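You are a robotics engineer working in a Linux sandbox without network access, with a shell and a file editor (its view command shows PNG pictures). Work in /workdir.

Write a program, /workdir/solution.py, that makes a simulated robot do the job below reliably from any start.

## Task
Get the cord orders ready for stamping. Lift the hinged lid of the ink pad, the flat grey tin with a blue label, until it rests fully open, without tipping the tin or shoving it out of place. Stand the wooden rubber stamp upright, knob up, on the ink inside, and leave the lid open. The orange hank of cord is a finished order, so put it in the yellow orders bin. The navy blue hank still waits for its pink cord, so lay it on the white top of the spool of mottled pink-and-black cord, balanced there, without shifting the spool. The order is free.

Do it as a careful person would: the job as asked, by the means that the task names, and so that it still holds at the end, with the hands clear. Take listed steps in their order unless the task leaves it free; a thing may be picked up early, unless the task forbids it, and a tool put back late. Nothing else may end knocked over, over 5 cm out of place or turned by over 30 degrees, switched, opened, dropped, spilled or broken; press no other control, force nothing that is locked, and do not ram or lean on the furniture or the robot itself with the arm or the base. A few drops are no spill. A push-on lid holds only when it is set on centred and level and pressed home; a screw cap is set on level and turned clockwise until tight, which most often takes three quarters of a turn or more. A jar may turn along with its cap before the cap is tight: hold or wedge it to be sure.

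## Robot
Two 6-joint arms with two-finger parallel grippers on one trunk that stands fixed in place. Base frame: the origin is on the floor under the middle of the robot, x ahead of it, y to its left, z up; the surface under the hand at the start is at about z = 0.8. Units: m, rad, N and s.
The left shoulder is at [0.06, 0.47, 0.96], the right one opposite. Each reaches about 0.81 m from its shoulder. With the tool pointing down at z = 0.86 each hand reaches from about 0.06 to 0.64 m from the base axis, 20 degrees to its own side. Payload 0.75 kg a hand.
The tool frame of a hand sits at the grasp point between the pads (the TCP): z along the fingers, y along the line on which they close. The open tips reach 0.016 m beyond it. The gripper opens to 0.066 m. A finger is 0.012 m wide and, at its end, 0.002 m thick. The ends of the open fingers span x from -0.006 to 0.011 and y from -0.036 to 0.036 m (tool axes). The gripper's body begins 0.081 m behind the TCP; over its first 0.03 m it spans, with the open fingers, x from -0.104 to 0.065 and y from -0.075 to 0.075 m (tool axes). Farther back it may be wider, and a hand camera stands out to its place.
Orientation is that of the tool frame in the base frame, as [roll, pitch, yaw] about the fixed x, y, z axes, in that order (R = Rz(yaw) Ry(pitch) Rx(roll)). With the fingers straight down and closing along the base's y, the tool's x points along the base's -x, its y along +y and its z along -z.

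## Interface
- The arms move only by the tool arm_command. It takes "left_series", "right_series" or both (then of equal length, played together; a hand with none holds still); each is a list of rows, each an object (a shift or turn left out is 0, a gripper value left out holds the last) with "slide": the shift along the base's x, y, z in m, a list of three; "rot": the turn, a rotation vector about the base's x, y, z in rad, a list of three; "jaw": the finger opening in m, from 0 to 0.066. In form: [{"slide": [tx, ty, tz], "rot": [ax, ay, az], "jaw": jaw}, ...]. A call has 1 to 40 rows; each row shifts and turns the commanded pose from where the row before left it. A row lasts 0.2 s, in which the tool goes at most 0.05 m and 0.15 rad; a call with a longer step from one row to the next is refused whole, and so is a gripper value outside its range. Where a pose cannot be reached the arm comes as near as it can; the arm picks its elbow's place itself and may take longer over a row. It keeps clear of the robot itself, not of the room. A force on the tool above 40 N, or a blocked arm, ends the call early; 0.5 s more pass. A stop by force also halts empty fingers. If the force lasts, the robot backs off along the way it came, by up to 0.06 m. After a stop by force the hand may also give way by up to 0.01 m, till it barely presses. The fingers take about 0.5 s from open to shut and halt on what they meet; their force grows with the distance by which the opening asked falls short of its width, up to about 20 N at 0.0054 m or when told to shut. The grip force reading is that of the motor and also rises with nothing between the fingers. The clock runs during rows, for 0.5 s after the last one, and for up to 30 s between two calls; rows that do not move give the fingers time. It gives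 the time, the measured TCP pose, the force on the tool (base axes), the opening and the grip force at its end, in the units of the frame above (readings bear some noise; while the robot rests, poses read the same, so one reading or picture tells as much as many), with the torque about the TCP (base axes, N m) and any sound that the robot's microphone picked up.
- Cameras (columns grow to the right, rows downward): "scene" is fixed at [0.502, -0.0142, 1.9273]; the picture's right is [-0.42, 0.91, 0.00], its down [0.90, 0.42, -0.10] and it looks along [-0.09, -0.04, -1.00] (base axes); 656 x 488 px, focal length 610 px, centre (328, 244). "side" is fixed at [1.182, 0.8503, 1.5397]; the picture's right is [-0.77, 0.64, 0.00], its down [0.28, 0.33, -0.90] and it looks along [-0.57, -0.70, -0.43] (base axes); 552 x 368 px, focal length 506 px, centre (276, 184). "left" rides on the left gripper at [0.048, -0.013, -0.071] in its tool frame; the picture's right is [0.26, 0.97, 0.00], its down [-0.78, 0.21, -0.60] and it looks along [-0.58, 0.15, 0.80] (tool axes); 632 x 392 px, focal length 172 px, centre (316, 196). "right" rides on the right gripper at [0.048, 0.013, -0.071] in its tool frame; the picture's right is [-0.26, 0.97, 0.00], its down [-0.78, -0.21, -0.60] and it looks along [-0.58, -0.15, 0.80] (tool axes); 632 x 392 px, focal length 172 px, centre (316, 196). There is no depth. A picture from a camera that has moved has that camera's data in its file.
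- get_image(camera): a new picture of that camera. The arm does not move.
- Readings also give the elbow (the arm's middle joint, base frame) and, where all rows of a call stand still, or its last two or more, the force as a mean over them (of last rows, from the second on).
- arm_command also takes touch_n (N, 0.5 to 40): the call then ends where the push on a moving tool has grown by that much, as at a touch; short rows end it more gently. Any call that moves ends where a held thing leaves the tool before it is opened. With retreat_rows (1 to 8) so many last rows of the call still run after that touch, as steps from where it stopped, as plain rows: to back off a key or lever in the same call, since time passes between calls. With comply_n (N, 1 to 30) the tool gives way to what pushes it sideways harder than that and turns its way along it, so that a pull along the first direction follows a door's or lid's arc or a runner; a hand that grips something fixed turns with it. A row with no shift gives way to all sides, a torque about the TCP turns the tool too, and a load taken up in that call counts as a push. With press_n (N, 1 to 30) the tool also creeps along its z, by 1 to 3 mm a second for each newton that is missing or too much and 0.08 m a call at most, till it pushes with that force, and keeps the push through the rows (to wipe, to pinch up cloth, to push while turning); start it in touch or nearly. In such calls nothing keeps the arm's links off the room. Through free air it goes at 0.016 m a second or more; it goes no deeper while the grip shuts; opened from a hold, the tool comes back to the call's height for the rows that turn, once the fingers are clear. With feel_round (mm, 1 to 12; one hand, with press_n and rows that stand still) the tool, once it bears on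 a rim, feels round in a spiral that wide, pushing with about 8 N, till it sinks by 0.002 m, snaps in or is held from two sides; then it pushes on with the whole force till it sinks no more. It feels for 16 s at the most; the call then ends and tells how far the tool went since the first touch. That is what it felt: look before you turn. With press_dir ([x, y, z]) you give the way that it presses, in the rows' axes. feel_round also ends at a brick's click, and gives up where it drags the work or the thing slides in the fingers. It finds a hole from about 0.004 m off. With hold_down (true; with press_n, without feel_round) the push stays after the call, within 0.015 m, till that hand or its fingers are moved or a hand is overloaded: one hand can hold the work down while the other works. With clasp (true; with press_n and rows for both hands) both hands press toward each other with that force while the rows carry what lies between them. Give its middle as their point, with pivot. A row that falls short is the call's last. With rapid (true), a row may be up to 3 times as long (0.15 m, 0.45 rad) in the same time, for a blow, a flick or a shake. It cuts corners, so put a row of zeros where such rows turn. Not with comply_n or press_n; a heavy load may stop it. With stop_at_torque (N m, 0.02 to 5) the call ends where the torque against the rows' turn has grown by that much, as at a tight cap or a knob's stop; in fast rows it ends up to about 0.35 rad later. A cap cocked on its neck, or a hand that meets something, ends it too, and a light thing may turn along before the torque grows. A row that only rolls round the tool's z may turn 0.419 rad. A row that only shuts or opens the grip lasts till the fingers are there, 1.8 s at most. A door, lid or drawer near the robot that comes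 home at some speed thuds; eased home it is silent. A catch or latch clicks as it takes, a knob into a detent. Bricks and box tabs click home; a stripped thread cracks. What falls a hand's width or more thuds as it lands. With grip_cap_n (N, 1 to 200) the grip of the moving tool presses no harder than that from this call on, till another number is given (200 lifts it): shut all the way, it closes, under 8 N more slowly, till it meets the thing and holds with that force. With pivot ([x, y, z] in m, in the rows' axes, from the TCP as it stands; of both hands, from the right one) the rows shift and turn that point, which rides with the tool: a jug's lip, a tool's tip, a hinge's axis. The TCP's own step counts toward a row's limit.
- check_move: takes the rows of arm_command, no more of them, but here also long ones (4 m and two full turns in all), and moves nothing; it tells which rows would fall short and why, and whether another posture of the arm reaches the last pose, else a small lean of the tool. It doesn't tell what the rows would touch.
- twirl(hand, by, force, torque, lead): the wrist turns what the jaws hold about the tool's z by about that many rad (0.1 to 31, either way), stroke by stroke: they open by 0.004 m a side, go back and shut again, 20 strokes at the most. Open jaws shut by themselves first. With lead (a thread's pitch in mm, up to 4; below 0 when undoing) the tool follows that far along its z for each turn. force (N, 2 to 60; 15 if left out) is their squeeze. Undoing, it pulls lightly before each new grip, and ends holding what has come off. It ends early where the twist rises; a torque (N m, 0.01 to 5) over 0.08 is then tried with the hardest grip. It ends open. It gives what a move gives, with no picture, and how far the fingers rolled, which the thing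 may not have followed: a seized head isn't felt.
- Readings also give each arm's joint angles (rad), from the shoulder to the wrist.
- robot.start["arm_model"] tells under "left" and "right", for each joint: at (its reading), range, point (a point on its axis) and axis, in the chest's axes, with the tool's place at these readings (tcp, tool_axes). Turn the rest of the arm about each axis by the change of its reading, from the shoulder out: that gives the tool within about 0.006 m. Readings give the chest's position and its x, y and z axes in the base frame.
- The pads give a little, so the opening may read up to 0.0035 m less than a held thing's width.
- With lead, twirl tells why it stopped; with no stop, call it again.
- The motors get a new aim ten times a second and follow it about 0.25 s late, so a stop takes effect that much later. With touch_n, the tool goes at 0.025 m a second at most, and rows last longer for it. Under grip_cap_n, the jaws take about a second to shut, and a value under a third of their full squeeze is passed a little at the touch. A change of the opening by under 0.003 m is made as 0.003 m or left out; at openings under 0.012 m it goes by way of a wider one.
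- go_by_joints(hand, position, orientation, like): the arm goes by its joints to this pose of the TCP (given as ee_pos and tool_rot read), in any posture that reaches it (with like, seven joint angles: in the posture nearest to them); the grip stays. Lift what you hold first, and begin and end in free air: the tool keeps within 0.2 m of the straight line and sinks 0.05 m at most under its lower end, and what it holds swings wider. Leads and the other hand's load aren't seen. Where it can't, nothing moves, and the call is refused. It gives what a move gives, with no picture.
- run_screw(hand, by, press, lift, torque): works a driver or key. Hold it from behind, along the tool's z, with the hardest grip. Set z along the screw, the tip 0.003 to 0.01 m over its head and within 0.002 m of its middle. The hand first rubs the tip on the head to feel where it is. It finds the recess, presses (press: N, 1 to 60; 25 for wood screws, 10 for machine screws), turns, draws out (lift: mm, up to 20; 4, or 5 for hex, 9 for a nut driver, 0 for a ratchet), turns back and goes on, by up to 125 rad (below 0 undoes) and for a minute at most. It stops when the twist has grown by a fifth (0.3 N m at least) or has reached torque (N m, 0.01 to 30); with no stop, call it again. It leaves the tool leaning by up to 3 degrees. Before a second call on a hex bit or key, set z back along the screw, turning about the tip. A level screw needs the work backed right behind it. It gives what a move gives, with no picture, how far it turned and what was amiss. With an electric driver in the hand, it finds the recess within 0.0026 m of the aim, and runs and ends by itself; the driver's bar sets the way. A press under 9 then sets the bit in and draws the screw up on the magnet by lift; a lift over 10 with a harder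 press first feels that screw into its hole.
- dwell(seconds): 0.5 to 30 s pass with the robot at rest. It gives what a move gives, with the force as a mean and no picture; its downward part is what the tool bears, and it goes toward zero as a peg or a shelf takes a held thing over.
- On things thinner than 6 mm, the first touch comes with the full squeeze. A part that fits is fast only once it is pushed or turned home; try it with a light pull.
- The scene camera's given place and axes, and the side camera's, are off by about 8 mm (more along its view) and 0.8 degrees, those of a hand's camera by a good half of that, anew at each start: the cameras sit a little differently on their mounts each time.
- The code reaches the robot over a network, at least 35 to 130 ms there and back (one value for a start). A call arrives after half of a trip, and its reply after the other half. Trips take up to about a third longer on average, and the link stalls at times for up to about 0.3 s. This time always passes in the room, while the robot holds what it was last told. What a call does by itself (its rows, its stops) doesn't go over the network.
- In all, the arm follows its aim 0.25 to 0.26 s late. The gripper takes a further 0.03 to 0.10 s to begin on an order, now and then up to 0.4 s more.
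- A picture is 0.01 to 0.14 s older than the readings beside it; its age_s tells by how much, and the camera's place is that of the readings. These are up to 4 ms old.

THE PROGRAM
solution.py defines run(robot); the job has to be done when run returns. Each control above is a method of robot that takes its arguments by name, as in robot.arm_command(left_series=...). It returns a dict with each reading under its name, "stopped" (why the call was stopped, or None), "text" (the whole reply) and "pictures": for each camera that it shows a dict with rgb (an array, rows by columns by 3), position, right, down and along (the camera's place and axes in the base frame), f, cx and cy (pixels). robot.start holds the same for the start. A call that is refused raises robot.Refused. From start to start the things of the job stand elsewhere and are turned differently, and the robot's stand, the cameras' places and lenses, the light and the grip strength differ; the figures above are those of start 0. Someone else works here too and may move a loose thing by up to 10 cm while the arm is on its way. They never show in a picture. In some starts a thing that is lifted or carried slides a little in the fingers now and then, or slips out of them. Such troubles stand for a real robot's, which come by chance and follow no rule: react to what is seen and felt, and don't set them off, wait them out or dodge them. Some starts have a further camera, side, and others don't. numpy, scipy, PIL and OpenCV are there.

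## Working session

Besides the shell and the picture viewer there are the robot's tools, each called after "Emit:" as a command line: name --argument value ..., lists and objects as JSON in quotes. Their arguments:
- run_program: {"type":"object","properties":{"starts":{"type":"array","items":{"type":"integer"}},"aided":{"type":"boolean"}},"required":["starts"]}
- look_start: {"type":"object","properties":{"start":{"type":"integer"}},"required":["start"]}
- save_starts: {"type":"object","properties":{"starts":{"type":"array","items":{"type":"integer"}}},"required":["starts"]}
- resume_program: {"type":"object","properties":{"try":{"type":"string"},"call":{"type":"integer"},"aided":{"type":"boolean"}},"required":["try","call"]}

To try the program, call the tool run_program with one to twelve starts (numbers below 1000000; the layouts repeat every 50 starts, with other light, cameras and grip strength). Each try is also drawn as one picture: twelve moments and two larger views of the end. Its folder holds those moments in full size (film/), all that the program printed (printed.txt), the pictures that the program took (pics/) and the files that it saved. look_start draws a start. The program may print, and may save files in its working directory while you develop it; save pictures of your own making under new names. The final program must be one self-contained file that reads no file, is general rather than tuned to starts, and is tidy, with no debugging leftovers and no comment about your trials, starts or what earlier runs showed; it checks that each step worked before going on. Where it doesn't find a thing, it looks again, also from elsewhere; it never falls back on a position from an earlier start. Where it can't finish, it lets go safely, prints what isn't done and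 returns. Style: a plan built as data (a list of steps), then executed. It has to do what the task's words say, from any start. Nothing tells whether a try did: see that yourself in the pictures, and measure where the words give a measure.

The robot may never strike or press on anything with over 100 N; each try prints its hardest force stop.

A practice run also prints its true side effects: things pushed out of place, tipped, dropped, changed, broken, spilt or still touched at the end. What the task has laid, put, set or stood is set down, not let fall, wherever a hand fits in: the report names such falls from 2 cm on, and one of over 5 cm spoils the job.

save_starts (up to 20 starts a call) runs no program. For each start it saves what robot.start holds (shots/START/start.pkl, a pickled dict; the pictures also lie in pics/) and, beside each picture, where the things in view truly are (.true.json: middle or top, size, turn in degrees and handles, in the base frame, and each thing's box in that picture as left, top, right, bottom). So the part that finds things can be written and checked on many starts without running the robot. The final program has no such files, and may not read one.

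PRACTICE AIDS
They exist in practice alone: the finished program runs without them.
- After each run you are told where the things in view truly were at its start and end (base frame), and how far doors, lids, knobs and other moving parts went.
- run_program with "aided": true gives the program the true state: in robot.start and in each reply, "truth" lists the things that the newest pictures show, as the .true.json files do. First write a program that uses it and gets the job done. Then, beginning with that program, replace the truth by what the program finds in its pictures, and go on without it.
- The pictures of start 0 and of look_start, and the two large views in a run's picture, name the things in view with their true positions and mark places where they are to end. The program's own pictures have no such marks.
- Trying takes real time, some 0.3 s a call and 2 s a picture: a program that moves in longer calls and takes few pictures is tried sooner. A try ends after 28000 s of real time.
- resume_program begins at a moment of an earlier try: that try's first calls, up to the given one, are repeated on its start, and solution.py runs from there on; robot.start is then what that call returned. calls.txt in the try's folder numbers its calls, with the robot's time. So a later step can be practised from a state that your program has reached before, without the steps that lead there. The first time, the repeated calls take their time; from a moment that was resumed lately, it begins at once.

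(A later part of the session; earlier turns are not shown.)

```bash
cd /workdir; cat src/c_kin.py src/d_lidplan.py
```

```text
# ---------------------------------------------------------------- the arm's shape and reach

FINGER = np.vstack([polyline(edge, 0.009) for edge in (
    [[-0.0016, 0, 0.016], [-0.0141, 0.0033, -0.02], [-0.024, 0.005, -0.045]],
    [[0.0078, 0, 0.016], [0.0134, 0.002, -0.01], [0.02, 0.005, -0.045]],
    [[-0.0016, 0.0026, 0.016], [-0.0141, 0.017, -0.02], [-0.024, 0.044, -0.047], [-0.024, 0.044, -0.07]],
    [[0.0078, 0.0026, 0.016], [0.0134, 0.013, -0.01], [0.02, 0.044, -0.047], [0.02, 0.044, -0.07]])])
PALM = np.vstack([polyline(rectangle(*face), step) for face, step in (
    ((-0.035, 0.035, -0.075, 0.075, -0.081), 0.012), ((-0.035, 0.035, -0.075, 0.075, -0.115), 0.04),
    ((-0.104, -0.035, -0.026, 0.026, -0.081), 0.014), ((-0.104, -0.035, -0.026, 0.026, -0.13), 0.04),
    ((0.035, 0.065, -0.035, 0.035, -0.072), 0.018), ((0.035, 0.065, -0.035, 0.035, -0.11), 0.04),
    ((-0.04, 0.04, -0.04, 0.04, -0.16), 0.04))])
ROOMY = 0.03


def hand_points(jaw):
    finger = FINGER + [0, jaw / 2, 0]
    return np.vstack([finger, finger * [1, -1, 1], PALM])


def clearance(points, solids):
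    """For each set of points (rows), the least distance to the solids, up to ROOMY."""
    flat = points.reshape(-1, 3)
    least = np.full(len(flat), ROOMY)
    for solid in solids:
        reach = np.abs(solid.rot) @ solid.half + ROOMY
        near = np.flatnonzero(flat[:, 2] < solid.middle[2] + reach[2])
        near = near[(np.abs(flat[near, :2] - solid.middle[:2]) < reach[:2]).all(1)]
        least[near] = np.minimum(least[near], solid.distance(flat[near]))
    return least.reshape(points.shape[:-1]).min(-1)


class Linkage:
    """Kinematics of one arm, and what its poses cost in nearness to limits and to things."""
    UPPER, FORE, HAND, BEND = 0.3059, 0.300, 0.200, 0.1974

    def __init__(self, start, hand):
        model = start['arm_model'][hand]
        self.hand = hand
        self.shoulder = np.array(model['point'][1]) + start['chest position']
        self.sign = -1.0 if hand == 'left' else 1.0
        self.limits = np.array(model['range'])[[0, 1, 3, 4, 5, 6]]
        self.rise, self.twist = 0.0, np.zeros(3)

    def links(self, q):
        """Elbow, wrist and the forearm's axes."""
        waist = about(2, self.sign * q[..., 0])
        elbow = self.shoulder + self.UPPER * (waist @ about(1, q[..., 1] + self.BEND))[..., 2]
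        fore = waist @ about(1, q[..., 1] + q[..., 2])
        return elbow, elbow + self.FORE * fore[..., 2], fore

    def forward(self, q):
        _, wrist, fore = self.links(q)
        rot = fore @ about(2, self.sign * q[..., 3]) @ about(1, q[..., 4]) @ about(2, self.sign * q[..., 5])
        return wrist + self.HAND * rot[..., 2], rot

    def inverse(self, pos, rot):
        w = pos - self.HAND * rot[..., 2] - self.shoulder
        waist, out = np.arctan2(w[..., 1], w[..., 0]), np.hypot(w[..., 0], w[..., 1])
        cosine = ((w ** 2).sum(-1) - self.UPPER ** 2 - self.FORE ** 2) / (2 * self.UPPER * self.FORE)
        bend = np.arccos(np.clip(cosine, -1, 1))
        lift = np.arctan2(out, w[..., 2]) - np.arctan2(self.FORE * np.sin(bend), self.UPPER + self.FORE * np.cos(bend))
        m = np.swapaxes(about(2, waist) @ about(1, lift + bend), -1, -2) @ rot
        return np.stack([self.sign * waist, lift - self.BEND, bend + self.BEND,
                         self.sign * np.arctan2(m[..., 1, 2], m[..., 0, 2]), np.arccos(np.clip(m[..., 2, 2], -1, 1)),
                         self.sign * np.arctan2(m[..., 2, 1], -m[..., 2, 0])], -1)

    def joints(self, pos, rot):
        """Joint readings at which the tool truly has this pose, given how far it was seen to be off its reading."""
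        return self.inverse(pos - self.rise * UP, turn(-self.twist) @ rot)

    def tool(self, q):
        pos, rot = self.forward(q)
        return pos + self.rise * UP, turn(self.twist) @ rot

    def within_reach(self, pos, rot, reach=0.59):
        """The tool's axes, leant toward the shoulder by as little as keeps the wrist within reach."""
        home = self.shoulder - pos
        far = np.linalg.norm(home, axis=-1)
        widest = np.arccos(np.clip((far ** 2 + self.HAND ** 2 - reach ** 2) / (2 * far * self.HAND), -1, 1))
        excess = np.maximum(np.arccos((-rot[..., 2] * unit(home)).sum(-1)) - widest, 0)
        return turn(unit(np.cross(home, rot[..., 2])) * excess[..., None]) @ rot if excess.size else rot

    def strain(self, q):
        """Zero for a comfortable posture, growing toward the limits, infinite beyond them."""
        spare = np.minimum(q - self.limits[:, 0], self.limits[:, 1] - q).min(-1)
        spare = np.minimum.reduce([spare, q[..., 2] - self.BEND - 0.2, q[..., 4] - 0.15, 2.0 - np.abs(q[..., 3])])
        return np.where(spare > 0.05, 2 * np.clip(1 - spare / 0.45, 0, 1) ** 2, np.inf)

    def room(self, q, solids, jaw, load=None, handled=()):
        """How far the arm keeps from the solids and the table in each posture.

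        `load` are points of a held thing in the tool's frame. The fingers' ends may touch the `handled` solids.
        """
        hand = hand_points(jaw)
        bulk = np.flatnonzero(hand[:, 2] < -0.04)
        pos, rot = self.tool(q)
        points = pos[:, None] + (hand if load is None else np.vstack([hand, load])) @ np.swapaxes(rot, 1, 2)
        elbow, wrist, _ = self.links(q)
        fore = wrist[:, None] + np.linspace(0, 1, 8)[:, None] * (elbow - wrist)[:, None] - 0.045 * UP
        return np.minimum.reduce([clearance(np.concatenate([points, fore], 1), solids), points[:, bulk, 2].min(1) - TABLE,
                                  clearance(points[:, bulk], handled) + 0.003])

    def cost(self, pos, rot, solids, jaw=JAW, load=None, handled=()):
        """Cost of poses; infinite where one is out of reach or all but touches something."""
        q = self.joints(pos, rot)
        cost = self.strain(q.reshape(-1, 6))
        reached = np.flatnonzero(np.isfinite(cost))
        for first in range(0, len(reached), 1000):
            part = reached[first:first + 1000]
            room = self.room(q.reshape(-1, 6)[part], solids, jaw, load, handled)
            cost[part] += np.where(room > 0.004, 6 * (1 - room / ROOMY) ** 3, np.inf)
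        return cost.reshape(q.shape[:-1])


# ---------------------------------------------------------------- planning: the lid

def leaning(lean, sway, spin):
    """Tool axes, fingers down, spun about the vertical, then leant toward +x (sway) and toward -y (lean)."""
    return about(0, lean) @ about(1, sway) @ about(2, spin) @ DOWN


@dataclass
class Hook:
    """A way to bear the lid, from the angle `start` on, on the inside of the open hand's rear finger."""
    start: float
    spin: float
    cost: float = np.inf
    angles: np.ndarray = None
    leans: np.ndarray = None
    sways: np.ndarray = None

    def edge(self, lean, rot):
        """The leading edge of the finger's end: its tip, its direction, and the height of the tip over the lowest corner."""
        ends = []
        for x0, x1, inner, outer, z in ((-0.0016, 0.0078, 0, 0.0026, 0.016), (-0.0058, 0.0104, 0.001, 0.0074, 0.004)):
            y0, y1 = -np.sign(np.cos(self.spin)) * (JAW / 2 + np.array([inner, outer]))
            corners = rectangle(x0, x1, y0, y1, z)[:4] @ np.swapaxes(rot, -1, -2)
            ahead = (corners * about(0, lean)[..., None, :, 1]).sum(-1)
            weight = np.exp((ahead - ahead.max(-1, keepdims=True)) / 0.0005)
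            ends.append(((corners * weight[..., None]).sum(-2) / weight.sum(-1)[..., None], corners[..., 2].min(-1)))
        (tip, lowest), (root, _) = ends
        return tip, root - tip, tip[..., 2] - lowest

    def pose(self, angle, lean, sway):
        """Tool pose in the tin's frame with the lid at `angle`, the edge's slant, and its length under the lid."""
        rot = leaning(lean, sway, self.spin)
        tip, edge, drop = self.edge(lean, rot)
        slant = np.arctan2(-edge[..., 1], edge[..., 2])
        slope = slant + angle
        first = np.minimum((0.012 - drop) / np.cos(slant), 0.013) + 0.005 * min(self.start / (20 * DEG), 1)
        depth = first + (0.02 - first) * np.clip((slope - 65 * DEG) / (30 * DEG), 0, 1)
        point = on_lid(TAB_EDGE, angle) - depth[..., None] * apply(about(0, slant - np.maximum(slope - np.pi / 2, 0)), UP)
        point[..., 0] = -depth * edge[..., 0] / np.hypot(edge[..., 1], edge[..., 2])
        return point - tip, rot, slant, depth

    def entry(self, lean, sway):
        """Poses that bring the finger down beside the tab."""
        pos, rot, slant, depth = self.pose(self.start, lean, sway)
        back = np.multiply.outer(np.maximum(depth * np.sin(slant), 0) + 0.005, [0, -1, 0])
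        return [(pos + back + shift, rot) for shift in np.array([[0, -0.003, 0.075], [0, -0.002, 0.028], [0, 0, 0]])]

    def exit(self, lean, sway):
        pos, rot = self.pose(LID_OPEN, lean, sway)[:2]
        return [(pos + shift, rot) for shift in np.array([[0, -0.014, 0.012], [0, -0.025, 0.065]])]

    def along(self, angle):
        return self.pose(angle, np.interp(angle, self.angles, self.leans), np.interp(angle, self.angles, self.sways))[:2]


def route_hook(arm, things, hook):
    """The hook with the cheapest leans and sways along the lid's whole arc, found by dynamic programming."""
    tin, solids = things['tin'], solids_of(things, 'tin')
    angles = np.linspace(hook.start, LID_OPEN, max(int(np.ceil((LID_OPEN - hook.start) / (15 * DEG))), 1) + 1)
    lean, sway = grid(np.arange(-45, 68, 7.5) * DEG, np.arange(-50, 51, 10) * DEG)
    change = np.hypot(lean[:, None] - lean, sway[:, None] - sway)

    def add(total, weight, pos, rot, angle):
        live = np.isfinite(total)
        total[live] += weight * arm.cost(tin.place(pos[live]), tin.rot @ rot[live], solids,
                                         handled=replace(tin, lid=angle).solids())

    _, _, slant, depth = hook.pose(hook.start, lean, sway)
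    bite = depth * np.sin(np.minimum(slant + hook.start, np.pi / 2))
    total = np.where(bite > 0.0048, 2 * np.abs(sway) + 800 * np.clip(0.0065 - bite, 0, None), np.inf)
    for pose in hook.entry(lean, sway):
        add(total, 0.33, *pose, hook.start)
    came, before = [], None
    for angle in angles:
        pos, rot, slant, _ = hook.pose(angle, lean, sway)
        q = arm.joints(tin.place(pos), tin.rot @ rot)
        if before is not None:
            smooth = (change < 13 * DEG) & (np.abs(q[:, None] - before).max(-1) < 0.6)
            ways = np.where(smooth, total + 2 * change, np.inf)
            came.append(ways.argmin(1))
            total = ways.min(1)
        total[angle + slant < 26 * DEG] = np.inf
        add(total, 0.35, pos, rot, angle)
        if not np.isfinite(total).any():
            return hook
        before = q
    for pose in hook.exit(lean, sway):
        add(total, 0.25, *pose, LID_OPEN)
    way = [total.argmin()]
    for step in came[::-1]:
        way.insert(0, step[way[0]])
    return replace(hook, cost=total.min() + abs(wrap(hook.spin, np.pi)), angles=angles, leans=lean[way], sways=sway[way])


def plan_hook(arm, things, start):
    """The cheapest way to swing the lid from the angle `start` to fully open."""
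    spins = np.add.outer([0, 180], [0, -20, 20, -40, 40]).ravel() * DEG
    return min((route_hook(arm, things, Hook(start, spin)) for spin in spins), key=lambda hook: hook.cost)


@dataclass
class Pinch:
    """A way to raise the shut lid part way by the ends of its tab; the hand turns by `follow` of the lid's angle."""
    lean: float
    sway: float
    spin: float
    follow: float
    cost: float = np.inf
    jaw = 0.046
    lift = 50 * DEG

    def along(self, angle):
        rot = about(1, self.sway) @ leaning(self.lean, 0, self.spin)
        outline = polyline([[-0.0141, 0, -0.02], [-0.0016, 0, 0.016], [0.0078, 0, 0.016], [0.0134, 0, -0.01]], 0.001) @ rot.T
        rise = 0.006 + self.jaw / 2 * abs(self.sway) - outline[:, 2].min()
        pos = np.array([0, -0.0405 - outline[outline[:, 2] + rise < LID_TOP + 0.015 * abs(self.sway), 1].max(), rise])
        tab = np.array([0, -0.044, 0.018])
        swing = about(0, -self.follow * np.asarray(angle))
        pos[0] = (rise - tab[2]) * np.tan(self.sway)
        return on_lid(tab, angle) + apply(swing, pos - tab), swing @ rot


def plan_pinch(arm, things):
    tin, solids = things['tin'], solids_of(things, 'tin')
    pinches = [Pinch(lean * DEG, sway * DEG, spin * DEG, follow) for lean, sway, spin, follow in
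               itertools.product(np.arange(-45, 46, 7.5), (0, -10, 10), (-90, 90), (0,))]
    pos, rot = map(np.array, zip(*(p.along(np.array([0, 0, 0.33, 0.67, 1, 1]) * p.lift) for p in pinches)))
    pos[:, [0, -1]] += 0.06 * UP
    for pinch, cost in zip(pinches, arm.cost(tin.place(pos), tin.rot @ rot, solids, Pinch.jaw)):
        pinch.cost = 2 * cost.mean() + abs(pinch.lean) + 5 * abs(pinch.sway) + 1 - pinch.follow
    return min(pinches, key=lambda pinch: pinch.cost)
```

```bash
cd /workdir; cat src/e_carryplan.py src/f_vision.py
```

```text
# ---------------------------------------------------------------- planning: taking and putting

PICK_HOVER, PICK_JAW, TIP_GAP = 0.075, 0.052, 0.003
GRIP_POINT = np.array([0.002, 0.0, -0.004])


@dataclass
class Poses:
    """Candidate poses, each with a cost of its own."""
    pos: np.ndarray
    rot: np.ndarray
    cost: np.ndarray

    def __getitem__(self, index):
        return Poses(self.pos[index], self.rot[index], self.cost[index])


def hank_grasps():
    """Tool poses in a hank's frame: astride its middle, leaning along it, the tips just off the table."""
    spin, tilt, side, shift = grid([0, np.pi], np.arange(-50, 51, 10) * DEG, np.arange(-20, 21, 10) * DEG, [0, -0.016, 0.016])
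    rot = leaning(side, tilt, spin)
    tips = rectangle(-0.0016, 0.0078, -PICK_JAW / 2, PICK_JAW / 2, 0.016) @ np.swapaxes(rot, 1, 2)
    height = TIP_GAP - tips[..., 2].min(1)
    middle = apply(rot, [0.002, 0, 0]) + height[:, None] * UP
    touch = middle + rot[..., 2] * ((HANK_RADIUS - middle[:, 2]) / rot[:, 2, 2])[:, None]
    pos = np.stack([shift - touch[:, 0], -touch[:, 1], height], 1)
    return Poses(pos, rot, 1.2 * tilt ** 2 + (side / (10 * DEG)) ** 2 + 35 * np.abs(shift))


def stamp_grasps():
    """Tool poses in the stamp's frame: round the thickest part of its knob."""
    spin, tilt = grid(np.arange(0, 360, 15) * DEG, np.arange(-50, 31, 10) * DEG)
    rot = about(2, spin) @ about(1, tilt) @ DOWN
    return Poses(KNOB_HEIGHT * UP - apply(rot, GRIP_POINT), rot, 2 * tilt ** 2)


def shape_points(kind):
    if kind == 'stamp':
        x, y, z = STAMP_BLOCK
        return np.vstack([polyline(rectangle(-x, x, -y, y, h), 0.012) for h in (0, z)])
    x, angle = grid(np.linspace(-HANK_HALF, HANK_HALF, 9), np.arange(0, 360, 60) * DEG)
    return np.stack([x, HANK_RADIUS * np.sin(angle), HANK_RADIUS * (1 - np.cos(angle))], 1)


def places_in_bin(bin_, grasp):
    """Poses for a hank along the bin, as low as the hand, which is wider than the bin, can bring it."""
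    yaw, x, y, roll, pitch = grid(np.add.outer([0, 180], [0, -15, 15]).ravel() * DEG, [0, -0.028, 0.028], [0, -0.008, 0.008],
                                  np.array([0, -10, 10]) * DEG, np.arange(-24, 25, 6) * DEG)
    rot = about(2, yaw) @ about(1, pitch) @ about(0, roll)
    dip = 0.055 * np.abs(pitch)
    pos = np.stack([x, y, BIN_FLOOR + HANK_RADIUS + dip], 1) - HANK_RADIUS * rot[..., 2]
    palm = pos[:, None] + (grasp.pos + PALM @ grasp.rot.T) @ np.swapaxes(rot, 1, 2)
    over_wall = (np.abs(palm[..., :2]) > BIN_HALF - 0.012).any(-1)
    gap = np.maximum(np.where(over_wall, BIN_RIM + 0.0045 - palm[..., 2], 0).max(1), 0)
    cost = np.where(gap + dip < 0.042, 2.5 * ((gap + dip) / 0.02) ** 2 + 60 * gap + 10 * np.abs(x) + np.abs(roll), np.inf)
    return Poses(bin_.place(pos + gap[:, None] * UP), bin_.rot @ rot, cost)


def places_on_spool(spool, grasp):
    yaw = np.arange(0, 360, 10) * DEG
    return Poses(np.tile(spool.place(SPOOL_TOP * UP), (len(yaw), 1)), about(2, yaw), np.zeros(len(yaw)))


def places_on_ink(tin, grasp):
    yaw = np.add.outer([0, 180], [0, -10, 10]).ravel() * DEG
    return Poses(np.tile(tin.place(PAD_MIDDLE), (len(yaw), 1)), tin.rot @ about(2, yaw), 4 * np.abs(wrap(yaw, np.pi)))


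def over(pos, rot, height):
    """The place from which the tool comes down on a pose: above it, and drawn back if it leans."""
    return pos + height * UP - 0.03 * (rot[..., 2] * [1, 1, 0])


@dataclass
class Carry:
    """One arm's grasp of a thing (tool in the thing's frame) and the tool's pose for putting it down."""
    cost: float = np.inf
    arm: Linkage = None
    grasp: Poses = None
    put: Poses = None
    load: np.ndarray = None
    goal: 'Goal' = None


def unlike(rot, like):
    return 0 if like is None else np.minimum(6 * np.linalg.norm(rot - like, axis=(1, 2)), 1.5)


def held_points(kind, grasp):
    return (shape_points(kind) - grasp.pos) @ grasp.rot


def plan_put(arm, things, name, grasp, goal, like=None):
    """The best of the goal's places for a thing held by this grasp, if possible with the tool's axes `like`."""
    places = goal.places(things.get(goal.target), grasp)
    pos, rot = places.pos + apply(places.rot, grasp.pos), places.rot @ grasp.rot
    load = held_points(things[name].kind, grasp)
    beside, everything = solids_of(things, name, goal.support), solids_of(things, name)
    under = things[goal.support].solids() if goal.support else ()
    cost = places.cost + unlike(rot, like)
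    for weight, spot, solids in ((0.6, pos, beside), (0.3, pos + 0.5 * goal.hover * UP, beside),
                                 (0.3, over(pos, rot, goal.hover), everything)):
        live = np.isfinite(cost)
        axes = rot[live] if spot is pos else arm.within_reach(spot[live], rot[live])
        cost[live] += weight * arm.cost(spot[live], axes, solids, goal.jaw, load, under)
    best = cost.argmin()
    return Poses(pos[best], rot[best], cost[best]), load


def plan_carry(arm, things, name, goal, like=None):
    """The best pair of grasp and place for this arm, if possible with the tool's axes `like` at the grasp."""
    thing = things[name]
    grasps = stamp_grasps() if thing.kind == 'stamp' else hank_grasps()
    pos, rot = thing.place(grasps.pos), thing.rot @ grasps.rot
    grasps.cost += unlike(rot, like)
    for weight, spot in ((0.6, pos), (0.3, pos + 0.03 * UP), (0.2, over(pos, rot, PICK_HOVER))):
        grasps.cost += weight * arm.cost(spot, rot, solids_of(things, name), PICK_JAW, handled=thing.solids())
    best = Carry()
    for tried, index in enumerate(np.argsort(grasps.cost)):
        if grasps.cost[index] >= best.cost or (tried >= goal.patience and best.arm):
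            break
        put, load = plan_put(arm, things, name, grasps[index], goal)
        swing = np.abs(arm.joints(put.pos, put.rot) - arm.joints(pos[index], rot[index]))[3:].sum()
        cost = grasps.cost[index] + put.cost + 0.1 * swing
        if cost < best.cost:
            best = Carry(cost, arm, grasps[index], put, load, goal)
    return best


@dataclass
class Goal:
    """Where a thing is to go: its candidate poses, what it comes to rest on, and how the hand gets there."""
    target: str
    places: callable
    support: str = None
    hover: float = 0.045
    jaw: float = 0.056
    press: float = 0.012
    patience: int = 250


IN_BIN = Goal('bin', places_in_bin, hover=0.125, jaw=0.034, press=0, patience=30)
ON_SPOOL = Goal('pink', places_on_spool, 'pink')
ON_INK = Goal('tin', places_on_ink, 'tin', jaw=0.05)


def plan_relay(arms, things, name, goal):
    """A carry to a free spot of the table from which one of the arms can take the thing on to its goal."""
    x, y = grid(np.arange(0.33, 0.46, 0.03), np.arange(-0.24, 0.25, 0.04))
    spots = np.stack([x, y, np.full(len(x), TABLE)], 1)
    others = [thing for key, thing in things.items() if key != name]
    free = np.min([solid.distance(spots) for thing in others for solid in thing.solids()], 0)
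    best = Carry()
    for taker in arms:
        far = np.linalg.norm(spots - taker.shoulder, axis=1)
        for index in np.argsort(np.abs(far - 0.5) / 3 - np.minimum(free, 0.13))[:4]:
            for yaw in np.arctan2(*(spots[index] - taker.shoulder)[1::-1]) + np.array([0, -0.7, 0.7]):
                stop = Thing(things[name].kind, spots[index], yaw)
                onward = plan_carry(taker, {**things, name: stop}, name, goal).cost
                if free[index] < 0.075 or onward > best.cost - 1:
                    continue
                places = Poses(np.tile(stop.pos, (2, 1)), about(2, [yaw, yaw + np.pi]), np.zeros(2))
                halt = Goal(None, lambda *_, places=places: places)
                for giver in arms:
                    carry = plan_carry(giver, things, name, halt)
                    if carry.cost + onward < best.cost:
                        best = replace(carry, cost=carry.cost + onward)
    return best


# ---------------------------------------------------------------- pictures, and fitting outlines to them

def sample(image, uv):
    return ndi.map_coordinates(image, [uv[..., 1], uv[..., 0]], order=1, mode='nearest')


def orthonormal(rot):
    u, _, v = np.linalg.svd(rot)
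    return u @ v


class View:
    """A picture with its camera. `free` marks the pixels that the robot's own fingers and load leave in sight."""

    def __init__(self, picture):
        self.rgb = picture['rgb'].astype(np.float32)
        self.pos = np.array(picture['position'], float)
        self.rot = orthonormal(np.array([picture['right'], picture['down'], picture['along']], float).T)
        self.focal, self.centre = picture['f'], np.array([picture['cx'], picture['cy']]) - 0.5
        self.free = np.pad(np.ones(np.array(self.rgb.shape[:2]) - 6, np.float32), 3)
        self.tones = {}

    def pixels(self, local):
        return self.centre + self.focal * local[..., :2] / np.maximum(local[..., 2:], 0.004)

    def project(self, points):
        return self.pixels((points - self.pos) @ self.rot)

    def hit(self, uv, height):
        """Where the rays through these pixels meet a level plane."""
        ray = np.concatenate([(uv - self.centre) / self.focal, np.ones(np.shape(uv)[:-1] + (1,))], -1) @ self.rot.T
        return self.pos + ray * (height - self.pos[2]) / ray[..., 2:]

    def tone(self, name):
        """A grey picture in which things of the named colour are darker than their surroundings."""
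        if not self.tones:
            red, green, blue = np.moveaxis(ndi.gaussian_filter(self.rgb, (0.7, 0.7, 0)), 2, 0)
            scale = 255 / (red + green + blue + 60)
            self.tones = dict(dark=green, black=np.maximum.reduce([red, green, blue]), white=-blue,
                              blue=(red - blue) * scale, wood=(blue - red) * scale * 2,
                              orange=(green - red) * scale, yellow=(blue - green) * scale)
        return self.tones[name]


@dataclass
class Outline:
    """Convex parts whose joint silhouette shows in a tone, and parts that may hide some of it."""
    tone: str
    parts: list
    hidden_by: list = field(default_factory=list)


def trace(outline, project, spacing):
    """Samples along the silhouette, as mixes of the parts' corners, and their outward normals in the picture."""
    hulls = []
    for part in outline.parts + outline.hidden_by:
        uv = project(part)
        order = cv2.convexHull(uv.astype(np.float32), returnPoints=False).ravel()
        side = np.roll(uv[order], -1, 0) - uv[order]
        length = np.linalg.norm(side, axis=1) + 1e-9
        hulls.append((order, uv[order], side, length, side[:, ::-1] * [1, -1] / length[:, None]))
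    first = np.cumsum([0] + [len(part) for part in outline.parts])
    mixes, normals = [], []
    for k, (order, corners, side, length, normal) in enumerate(hulls[:len(outline.parts)]):
        ends = np.cumsum(length)
        along = np.arange(spacing / 2, ends[-1], max(spacing, ends[-1] / 300))
        i = np.searchsorted(ends, along)
        share = 1 - (ends[i] - along) / length[i]
        uv = corners[i] + share[:, None] * side[i]
        seen = np.ones(len(uv), bool)
        for _, others, _, _, facing in hulls[:k] + hulls[k + 1:]:
            seen &= (uv @ facing.T - (others * facing).sum(1)).max(1) > 0.3
        mix = np.zeros((len(uv), first[-1]))
        mix[np.arange(len(uv)), first[k] + order[i]] = 1 - share
        mix[np.arange(len(uv)), first[k] + np.roll(order, -1)[i]] += share
        mixes.append(mix[seen])
        normals.append(normal[i][seen])
    return np.vstack(mixes), np.vstack(normals)


def find_edges(image, uv, normals, reach):
    """How far along each normal the picture brightens most, and by how much."""
    steps = np.arange(-reach - 1, reach + 1.01, 0.5)
    profile = sample(image, uv[:, None] + steps[:, None] * normals[:, None])
    rise = profile[:, 2:] - profile[:, :-2]
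    k, rows = np.clip(rise.argmax(1), 1, len(steps) - 4), np.arange(len(uv))
    before, peak, after = rise[rows, k - 1], rise[rows, k], rise[rows, k + 1]
    return steps[k + 1] + np.clip(0.25 * (before - after) / np.minimum(before - 2 * peak + after, -1e-6), -0.5, 0.5), peak


class Fit:
    """Fits outlines to a view. The state is the camera's shift and turn about a pivot, and a lid's angle.

    `model(angle, eye)` gives the outlines in the frame of `thing`, as seen from `eye`.
    """

    def __init__(self, view, model, thing, pivot, spacing=4):
        self.view, self.model, self.thing, self.pivot, self.spacing = view, model, thing, pivot, spacing

    def camera(self, state):
        swing = turn(state[3:6])
        pos = self.pivot + state[:3] + swing @ (self.view.pos - self.pivot)
        return self.thing.local(pos), self.thing.rot.T @ swing @ self.view.rot

    def samples(self, state):
        """For each outline: its tone, its samples as a function of the state, and their normals."""
        eye, axes = self.camera(state)
        found = []
        for k, outline in enumerate(self.model(state[6], eye)):
            mix, normals = trace(outline, lambda points: self.view.pixels((points - eye) @ axes), self.spacing)
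            points = [mix @ np.vstack(self.model(state[6] + d, eye)[k].parts) for d in (0, 0.001)]
            found.append((self.view.tone(outline.tone), points[0], (points[1] - points[0]) / 0.001, normals))
        return found

    def search(self, state, radius, step, width, plenty=30):
        """The level shift within `radius` that gives the outlines the most contrast: (contrast, state)."""
        eye, axes = self.camera(state)
        x, y = grid(*[np.arange(-radius, radius + step / 2, step)] * 2)
        shifts = np.stack([x, y, 0 * x], 1)
        score = 0
        for image, points, _, normals in self.samples(state):
            uv = self.view.pixels((points - eye - (shifts @ self.thing.rot)[:, None]) @ axes)
            outer, inner = uv + width * normals, uv - width * normals
            contrast = np.tanh((sample(image, outer) - sample(image, inner)) / plenty)
            score = score + (contrast * sample(self.view.free, outer) * sample(self.view.free, inner)).sum(1)
        return score.max(), state + np.r_[shifts[score.argmax()], np.zeros(4)]

    def refine(self, state, mean, spread, reaches):
        """Robust fit to the nearest edges: the state, the share of the outline that matches, and its length in sight."""
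        for reach in reaches:
            images, points, rates, normals = zip(*self.samples(state))
            eye, axes = self.camera(state)
            uv = [self.view.pixels((p - eye) @ axes) for p in points]
            offset, strength = np.hstack([find_edges(*args, reach) for args in zip(images, uv, normals)])
            points, rates, normals, uv = map(np.vstack, (points, rates, normals, uv))
            seen = np.minimum(*(sample(self.view.free, uv + s * reach * normals) for s in (-0.7, 0.7))) > 0.99
            trust, angle = np.clip(strength / 6 - 0.25, 0, 1) * seen, state[6]

            def miss(trial):
                eye, axes = self.camera(trial)
                return ((self.view.pixels((points + (trial[6] - angle) * rates - eye) @ axes) - uv) * normals).sum(1) - offset

            for _ in range(3):
                error = miss(state)
                slope = np.stack([(miss(state + d * 1e-3) - error) * 1e3 for d in np.diag(spread)], 1)
                weight = 2 * trust / (1 + (3 * error / reach) ** 2) / max(reach / 2, 1) ** 2
                hessian = slope.T @ (slope * weight[:, None]) + np.eye(7)
                state = state - spread * np.linalg.solve(hessian, slope.T @ (weight * error) + (state - mean) / spread)
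        matched = (np.abs(miss(state)) < reach / 2) & (trust > 0.3)
        return state, matched.sum() / max(seen.sum(), 1), seen.sum() * self.spacing


def box(x0, x1, y0, y1, z0, z1):
    return np.vstack([rectangle(x0, x1, y0, y1, z)[:4] for z in (z0, z1)])


def rings(profile, count=24):
    """Points of a turned shape about the z axis, from (height, radius) pairs."""
    angle = np.arange(count) * 2 * np.pi / count
    return np.vstack([np.stack([r * np.cos(angle), r * np.sin(angle), np.full(count, z)], 1) for z, r in profile])


def tin_model(angle, eye):
    base = box(-0.055, 0.055, -0.038, 0.034, 0, 0.0155)
    barrel = box(-0.039, 0.039, 0.034, 0.038, 0.015, 0.019)
    lid, tab, label = (on_lid(part, angle) for part in (
        box(-0.055, 0.055, -0.038, 0.034, 0.0155, LID_TOP), box(-0.015, 0.015, -0.048, -0.038, 0.016, 0.0185),
        rectangle(-0.0357, 0.0357, -0.0174, 0.0134, LID_TOP)[:4]))
    ink = rectangle(-0.052, 0.052, -0.035, 0.031, INK_TOP)[:4]
    outlines = [Outline('dark', [base, barrel, lid, tab]), Outline('blue', [label]), Outline('blue', [ink], [lid])]
    facing = unit(on_lid(eye, -angle) - LID_TOP * UP)[2]
    return outlines[:1] + outlines[1:2] * int(facing > 0.15) + outlines[2:] * int(facing < 0.5)


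def finger_model(angle, eye):
    """The ends of the open fingers in the tool's frame; the rest of them only hides."""
    ends = [np.array([[0.0078, 0, 0.016], [-0.0016, 0, 0.016], [0.0078, 0.0026, 0.016], [-0.0141, 0.0033, -0.02],
                      [0.0134, 0.013, -0.01]]) + [0, JAW / 2, 0]]
    return [Outline('black', ends + [ends[0] * [1, -1, 1]], finger_bodies(JAW, root=True))]


def finger_bodies(jaw, root=False):
    end = [[0.0134, 0.013, -0.009], [-0.0141, 0.0033, -0.019]] if root else [[0.009, 0, 0.017], [-0.003, 0, 0.017], [0.009, 0.004, 0.017]]
    body = np.array(end + [[-0.024, 0.005, -0.045], [0.02, 0.005, -0.045], [0.019, 0.036, -0.038], [0.02, 0.044, -0.05],
                           [0.02, 0.044, -0.062], [-0.024, 0.044, -0.062], [-0.026, 0.003, -0.09], [0.018, 0.003, -0.07]])
    body += [0, jaw / 2, 0]
    return [body, body * [1, -1, 1]]


def hand_camera_mount(picture, hand):
    """Where a hand's camera really sits in the tool's frame, from how it sees the open fingertips."""
    side = 1 if hand == 'left' else -1
    view = View(picture)
    view.pos = np.array([0.048, -0.013 * side, -0.071])
    view.rot = orthonormal(np.array([[0.256 * side, 0.9667, 0], [-0.7757, 0.2055 * side, -0.5968],
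                                     [-0.5769, 0.1527 * side, 0.8024]]).T)
    fit = Fit(view, finger_model, Thing('hand', np.zeros(3)), view.pos, spacing=2.5)
    _, state = max((fit.search(np.r_[0, 0, z, 0, 0, 0, 0], 0.0105, 0.0015, 2.5, 120) for z in np.arange(-0.012, 0.0121, 0.002)),
                   key=lambda found: found[0])
    state, _, _ = fit.refine(state, 0, np.array([0.004] * 3 + [0.003] * 3 + [1]), (4, 3, 2, 1.5))
    return fit.camera(state)
```

```bash
cd /workdir; cat src/h_arm.py src/i_job.py; cat dev/x_aided.py dev/x_aided1.py dev/build.sh
```

```text
# ---------------------------------------------------------------- moving an arm

class Link:
    """The robot's interface, and its latest readings."""

    def __init__(self, robot):
        self.robot, self.reading = robot, robot.start

    def command(self, hand, rows, **options):
        try:
            self.reading = self.robot.arm_command(**{hand + '_series': rows}, **options)
        except self.robot.Refused as refusal:
            raise Setback(f'a move was refused: {refusal}') from refusal
        return self.reading['stopped']

    def picture(self, camera):
        return self.robot.get_image(camera=camera)['pictures'][camera]


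class Arm(Linkage):
    """One arm. Its joints stick, so each is commanded ahead of its aim by its friction (`lead`)."""

    def __init__(self, link, hand):
        super().__init__(link.reading, hand)
        self.link, self.lead = link, np.zeros(6)
        self.mount = hand_camera_mount(link.reading['pictures'][hand], hand)

    @property
    def width(self):
        return self.link.reading[self.hand + '_grip_width']

    @property
    def q(self):
        reading = self.link.reading
        rot = Rotation.from_euler('xyz', reading[self.hand + '_tool_rot']).as_matrix()
        return self.inverse(np.array(reading[self.hand + '_ee_pos']), rot)

    @property
    def pose(self):
        return self.tool(self.q)

    def view(self, load=None):
        """A picture by the hand's camera, placed by the readings alone, with the fingers and the load masked."""
        view = View(self.link.picture(self.hand))
        view.pos, view.rot = self.mount
        for body in finger_bodies(self.width) + ([] if load is None else [load]):
            corners = np.clip(view.project(body), -3000, 3000).round().astype(np.int32)
            cv2.fillConvexPoly(view.free, cv2.convexHull(corners), 0)
        view.free = cv2.erode(view.free, np.ones((5, 5)))
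        pos, rot = self.forward(self.q)
        view.pos, view.rot = pos + rot @ view.pos, rot @ view.rot
        return view

    def friction(self, q):
        out = np.linalg.norm((self.links(q)[1] - self.shoulder)[:2])
        return np.array([0.003, 0.010 + 0.026 * out, 0.010, 0.0035, 0.0055, 0.003])

    def play(self, path, **options):
        """Goes through the postures. Says whether an asked-for touch ended the move; any other stop is a setback."""
        start = mark = self.q
        lead, poses = self.lead, [self.forward(start + self.lead)]
        for q in path:
            moving = np.abs(q - mark) > 0.0015
            lead, mark = np.where(moving, np.sign(q - mark) * self.friction(q), lead), np.where(moving, q, mark)
            poses.append(self.forward(q + lead))
        rows = []
        for (pos0, rot0), (pos1, rot1) in zip(poses, poses[1:]):
            slide, swing = pos1 - pos0, rotvec(rot1 @ rot0.T)
            count = int(max(np.linalg.norm(slide) / 0.049, np.linalg.norm(swing) / 0.148)) + 1
            rows += [dict(slide=(slide / count).tolist(), rot=(swing / count).tolist())] * count
        for first in range(0, len(rows), 40):
            stopped = self.link.command(self.hand, rows[first:first + 40], **options)
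            if stopped:
                self.lead = np.zeros(6)
                if 'touch_n' in options and 'as was asked' in stopped:
                    return True
                raise Setback(f'the {self.hand} arm stopped: {stopped}')
        now, limit = self.q, self.friction(self.q)
        self.lead = np.where((now - start) * np.sign(lead) > 0.004, lead, np.clip(lead + path[-1] - now, -limit, limit))
        return False

    def aim(self, pos, rot):
        q = self.joints(pos, self.within_reach(pos, rot, 0.6))
        return np.clip(q, self.limits[:, 0] + 0.03, self.limits[:, 1] - 0.03)

    def line(self, pos, rot, step=0.015, **options):
        pos0, rot0 = self.pose
        swing = rotvec(rot @ rot0.T)
        count = int(max(np.linalg.norm(pos - pos0) / step, np.linalg.norm(swing) / 0.08)) + 1
        share = np.arange(1, count + 1)[:, None] / count
        return self.play(self.aim(pos0 + share * (pos - pos0), turn(share * swing) @ rot0), **options)

    def reach(self, pos, rot, step=0.015, tolerance=0.002):
        """Goes straight to a pose and makes up what the joints fall short by."""
        for _ in range(4):
            self.line(pos, rot, step)
            step = min(step, 0.006)
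            if np.linalg.norm(self.pose[0] - pos) < tolerance:
                return
        if np.linalg.norm(self.pose[0] - pos) > 0.008:
            raise Setback(f'the {self.hand} arm does not get to its aim')

    def travel(self, pos, rot, solids, load=None):
        """Goes to a pose by the joints, over the lowest of a few ways that keeps clear of the solids."""
        ends = [self.pose, (pos, self.within_reach(pos, rot))]
        solids = solids + [Solid(np.array([0.5, 0, TABLE]), np.eye(3), (2, 2, 0))]
        options = []
        for level in (0, 0.9, 0.94, 0.98, 1.02, 1.06, 1.12):
            lifted = [(np.r_[p[:2], max(p[2], level)], r) for p, r in ends]
            stops = [self.q] + [self.aim(p, self.within_reach(p, r)) for p, r in lifted] + [self.aim(*ends[1])]
            pace = np.array([0.06, 0.06, 0.08, 0.1, 0.1, 0.13])
            path = polyline(np.array(stops) / pace, 1.0) * pace
            room = self.room(path, solids, self.width, load)
            options.append((min(room.min() - min(room[0], room[-1], 0.022), -0.002), -level, path))
        self.play(max(options, key=lambda option: option[:2])[2][1:])

    def touch_down(self, pos, rot, early):
        """Goes down toward a pose until it feels a touch; one more than `early` above the pose is a setback."""
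        for _ in range(4):
            before = self.pose[0][2]
            if not self.line(pos, rot, 0.004, touch_n=3.5):
                return False
            if self.pose[0][2] - pos[2] < early:
                return True
            if before - self.pose[0][2] < 0.001:
                break
        raise Setback(f'the {self.hand} hand met something on its way down')

    def grip(self, jaw, **options):
        self.link.command(self.hand, [dict(jaw=jaw)], **options)


# ---------------------------------------------------------------- the job

class Job:
    def __init__(self, robot):
        self.link = Link(robot)
        self.arms = [Arm(self.link, hand) for hand in HANDS]
        self.things = {}

    def park(self):
        for arm in self.arms:
            spot = np.array([0.25, arm.shoulder[1], 1.1])
            if np.linalg.norm(arm.pose[0] - spot) > 0.04:
                arm.travel(spot, DOWN, solids_of(self.things))

    def carry(self, name, goal):
        plan = min((plan_carry(arm, self.things, name, goal) for arm in self.arms), key=lambda plan: plan.cost)
        if plan.cost > 10:
            relay = plan_relay(self.arms, self.things, name, goal)
            plan = relay if relay.cost + 3 < plan.cost else plan
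        if not plan.arm:
            raise Setback(f'no way to carry the {name} was found')
        self.put(name, self.take(name, plan))

    def grasp_pose(self, name, plan):
        return self.things[name].place(plan.grasp.pos), self.things[name].rot @ plan.grasp.rot

    def take(self, name, plan):
        arm = plan.arm
        arm.grip(JAW)
        for _ in range(3):
            pos, rot = self.grasp_pose(name, plan)
            arm.travel(over(pos, rot, PICK_HOVER), rot, solids_of(self.things))
            self.look(arm, name)
            plan = plan_carry(arm, self.things, name, plan.goal, like=rot)
            if not plan.arm:
                raise Setback(f'the {name} is out of reach after all')
            if np.linalg.norm(rotvec(self.grasp_pose(name, plan)[1] @ rot.T)) < 0.3:
                break
        pos, rot = self.grasp_pose(name, plan)
        arm.reach(pos + 0.035 * UP, rot)
        self.look(arm, name)
        arm.grip(PICK_JAW)
        pos, rot = self.grasp_pose(name, plan)
        arm.reach(pos + 0.028 * UP, rot, 0.006)
        if self.things[name].kind == 'hank':
            arm.line(pos + 0.012 * UP, rot, 0.006)
            if arm.touch_down(pos - 0.016 * UP, rot, early=0.024):
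                arm.rise += pos[2] - TIP_GAP - arm.pose[0][2]
        arm.reach(pos, rot, 0.006, 0.0015)
        arm.grip(0)
        if not 0.014 < arm.width < 0.036:
            raise Setback(f'the fingers did not close on the {name}')
        arm.line(over(pos, rot, 0.04), rot, 0.01)
        return plan

    def put(self, name, plan):
        arm, goal, put = plan.arm, plan.goal, plan.put
        arm.travel(over(put.pos, put.rot, goal.hover), put.rot, solids_of(self.things, name), plan.load)
        if goal.target:
            self.look(arm, goal.target, plan.load)
            put, _ = plan_put(arm, self.things, name, plan.grasp, goal, like=put.rot)
            if not np.isfinite(put.cost):
                raise Setback(f'no way to put the {name} down was found')
        arm.reach(over(put.pos, put.rot, goal.hover), arm.within_reach(over(put.pos, put.rot, goal.hover), put.rot))
        arm.reach(put.pos + 0.5 * goal.hover * UP, put.rot, 0.012)
        arm.line(put.pos + 0.014 * UP, put.rot, 0.008)
        arm.touch_down(put.pos - goal.press * UP, put.rot, early=goal.press + 0.011)
        arm.grip(max(goal.jaw, arm.width + 0.012))
        arm.line(put.pos + 0.5 * goal.hover * UP, put.rot, 0.008)
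        arm.line(over(put.pos, put.rot, goal.hover + 0.02), put.rot)
        rot = put.rot @ plan.grasp.rot.T
        self.things[name] = Thing(self.things[name].kind, put.pos - rot @ plan.grasp.pos, np.arctan2(rot[1, 0], rot[0, 0]))

    def in_tin(self, pose):
        return self.things['tin'].place(pose[0]), self.things['tin'].rot @ pose[1]

    def open_lid(self):
        lid = self.things['tin'].lid
        arm, hook = min(((arm, plan_hook(arm, self.things, lid)) for arm in self.arms), key=lambda way: way[1].cost)
        if lid < 10 * DEG and hook.cost > 2.5:
            other, pinch = min(((arm, plan_pinch(arm, self.things)) for arm in self.arms), key=lambda way: way[1].cost)
            if pinch.cost + 2 < hook.cost:
                return self.raise_lid(other, pinch)
        if not np.isfinite(hook.cost):
            raise Setback('no way to open the lid was found')
        self.swing_lid(arm, hook)

    def swing_lid(self, arm, hook):
        arm.grip(JAW)
        arm.travel(*self.in_tin(hook.entry(hook.leans[0], hook.sways[0])[0]), solids_of(self.things))
        self.look(arm, 'tin')
        hook = route_hook(arm, self.things, Hook(self.things['tin'].lid, hook.spin))
        if not np.isfinite(hook.cost):
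            raise Setback('the lid is out of reach after all')
        hover, near, beside = hook.entry(hook.leans[0], hook.sways[0])
        arm.line(*self.in_tin(hover))
        arm.reach(*self.in_tin(near))
        self.look(arm, 'tin')
        arm.reach(*self.in_tin(near), 0.006)
        arm.reach(*self.in_tin(beside), 0.006, 0.0012)
        self.look(arm, 'tin')
        arm.reach(*self.in_tin(hook.along(hook.start)), 0.003, 0.0012)
        arm.play(arm.aim(*self.in_tin(hook.along(np.arange(LID_OPEN + 1.5 * DEG, hook.start, -2.5 * DEG)[::-1]))))
        self.things['tin'].lid = LID_OPEN
        for pose in hook.exit(hook.leans[-1], hook.sways[-1]):
            arm.line(*self.in_tin(pose), 0.008)
        self.look(arm, 'tin')

    def raise_lid(self, arm, pinch):
        arm.grip(JAW)
        pos, rot = pinch.along(0.0)
        arm.travel(*self.in_tin((pos + 0.07 * UP, rot)), solids_of(self.things))
        self.look(arm, 'tin')
        arm.reach(*self.in_tin((pos + 0.07 * UP, rot)))
        arm.reach(*self.in_tin((pos + [0, -0.002, 0.028], rot)))
        self.look(arm, 'tin')
        arm.grip(pinch.jaw)
        arm.reach(*self.in_tin((pos + [0, -0.004, 0.02], rot)), 0.006)
        arm.reach(*self.in_tin((pos + [0, -0.003, 0], rot)), 0.005, 0.0012)
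        self.look(arm, 'tin')
        arm.reach(*self.in_tin((pos, rot)), 0.003, 0.001)
        arm.grip(0, grip_cap_n=4)
        if not 0.024 < arm.width < 0.034:
            raise Setback('the fingers did not close on the tab')
        arm.play(arm.aim(*self.in_tin(pinch.along(np.linspace(0, pinch.lift, 21)[1:]))))
        arm.grip(pinch.jaw, grip_cap_n=200)
        self.things['tin'].lid = pinch.lift
        pos, rot = self.in_tin(pinch.along(pinch.lift))
        arm.line(pos + 0.06 * UP, rot, 0.01)


import pickle
np.set_printoptions(precision=3,suppress=True,linewidth=170)
LOG=[]; SHOTS=[]
def note(*a): LOG.append(' '.join(str(x) for x in a)); open('notes.txt','w').write('\n'.join(LOG)+'\n')
TN={'ink pad':('tin','tin'),'rubber stamp':('stamp','stamp'),'orange hank of cord':('orange','hank'),'navy blue hank of cord':('navy','hank'),'order bin':('bin','bin'),'pink camouflage cord spool':('pink','spool'),'white cord spool':('white','spool')}
TRUE={}
def take_truth(o):
    T=o.get('truth') or []
    if isinstance(T,dict): T=T['things']
    for t in T: TRUE[t['name']]=t
def true_things():
    W={}
    for n,(k,kind) in TN.items():
        if n in TRUE:
            t=TRUE[n]; W[k]=Thing(kind,np.array(t['centre'][:2]+[t['foot_top_z'][0] if kind=='hank' and t['foot_top_z'][0]>.85 else .8]),np.radians(t['yaw']+(90 if k=='bin' else 0)))
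    if "ink pad's lid" in TRUE: W['tin'].lid=max(TRUE["ink pad's lid"]['now'],0)*DEG
    return W
def picture(self,camera):
    o=self.robot.get_image(camera=camera); take_truth(o); return o['pictures'][camera]
Link.picture=picture
_cmd=Link.command
def command(self,hand,rows,**k):
    s=_cmd(self,hand,rows,**k)
    if s or 'jaw' in rows[0] or self.reading.get('sound'): note('   cmd',hand,rows[0].get('jaw',''),k,'->',(s or '')[:60],'pos',self.reading[hand+'_ee_pos'],'w',self.reading[hand+'_grip_width'],'F',self.reading[hand+'_contact_force'],self.reading.get('sound',''))
    return s
Link.command=command
def keep(tag,view,arm=None,**k):
    SHOTS.append(dict(tag=tag,rgb=view.rgb.astype(np.uint8),pos=view.pos,rot=view.rot,focal=view.focal,centre=view.centre,free=view.free>0,true=dict(TRUE),tool=arm and arm.forward(arm.q),hand=arm and arm.hand,mount=arm and arm.mount,width=arm and arm.width,**k))
def dump(): pickle.dump(SHOTS,open('shots.pkl','wb'))
def look(self,arm,name,load=None):
    view=arm.view(load); keep(name,view,arm,load=load); thing=self.things[name]
    if name!='tin' or load is not None or thing.lid>2:
        W=true_things()
        if name!='tin' and np.linalg.norm(W[name].pos-thing.pos)>.02: note('MOVED',name); self.things[name]=W[name]
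        return
    fit=Fit(view,tin_model,thing,arm.forward(arm.q)[0])
    x=np.r_[0,0,arm.rise,arm.twist,thing.lid]
    _,x=fit.search(x,.03,.003,5)
    x,q,n=fit.refine(x,np.r_[0,0,0,0,0,0,thing.lid],np.array([.02,.02,.01,.06,.06,.06,.1 if thing.lid>.1 else .005]),(8,5,3,2,2))
    note('  tin',np.round(x[:3]*1e3,1),np.round(x[3:]/DEG,1),round(q,2),n)
    arm.rise,arm.twist=x[2],x[3:6]; thing.lid=x[6] if thing.lid>.1 else 0
    for t in self.things.values(): t.pos=t.pos-[x[0],x[1],0]
Job.look=look
def survey(self):
    self.park(); keep('scene',View(self.link.picture('scene'))); self.things=true_things()
    note('survey',*['%s %s %s|'%(n[:6],t['centre'],t.get('now',(t.get('yaw'),t.get('tilt')))) for n,t in TRUE.items() if n in TN or 'lid' in n])
    for a in self.arms: a.rise,a.twist=0.,np.zeros(3)
Job.survey=survey
def run(robot):
    take_truth(robot.start); job=Job(robot); job.things=true_things()
    def step(tag,f):
        note('==',tag,job.link.reading['time_s'])
        try: f()
        except Setback as s:
            note('SETBACK',s)
            for a in job.arms: a.grip(JAW,grip_cap_n=200)
        job.survey()
    try:
        job.survey()
        step('orange',lambda:job.carry('orange',IN_BIN)); job.things.pop('orange',0)
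        step('navy',lambda:job.carry('navy',ON_SPOOL))
        for i in range(2):
            if job.things["tin"].lid<125*DEG: step("lid",job.open_lid)
        step('stamp',lambda:job.carry('stamp',ON_INK))
    finally: dump()
#!/bin/sh
cd /workdir; cat src/[a-z]_*.py "$@" > solution.py; python3 -m py_compile solution.py
```

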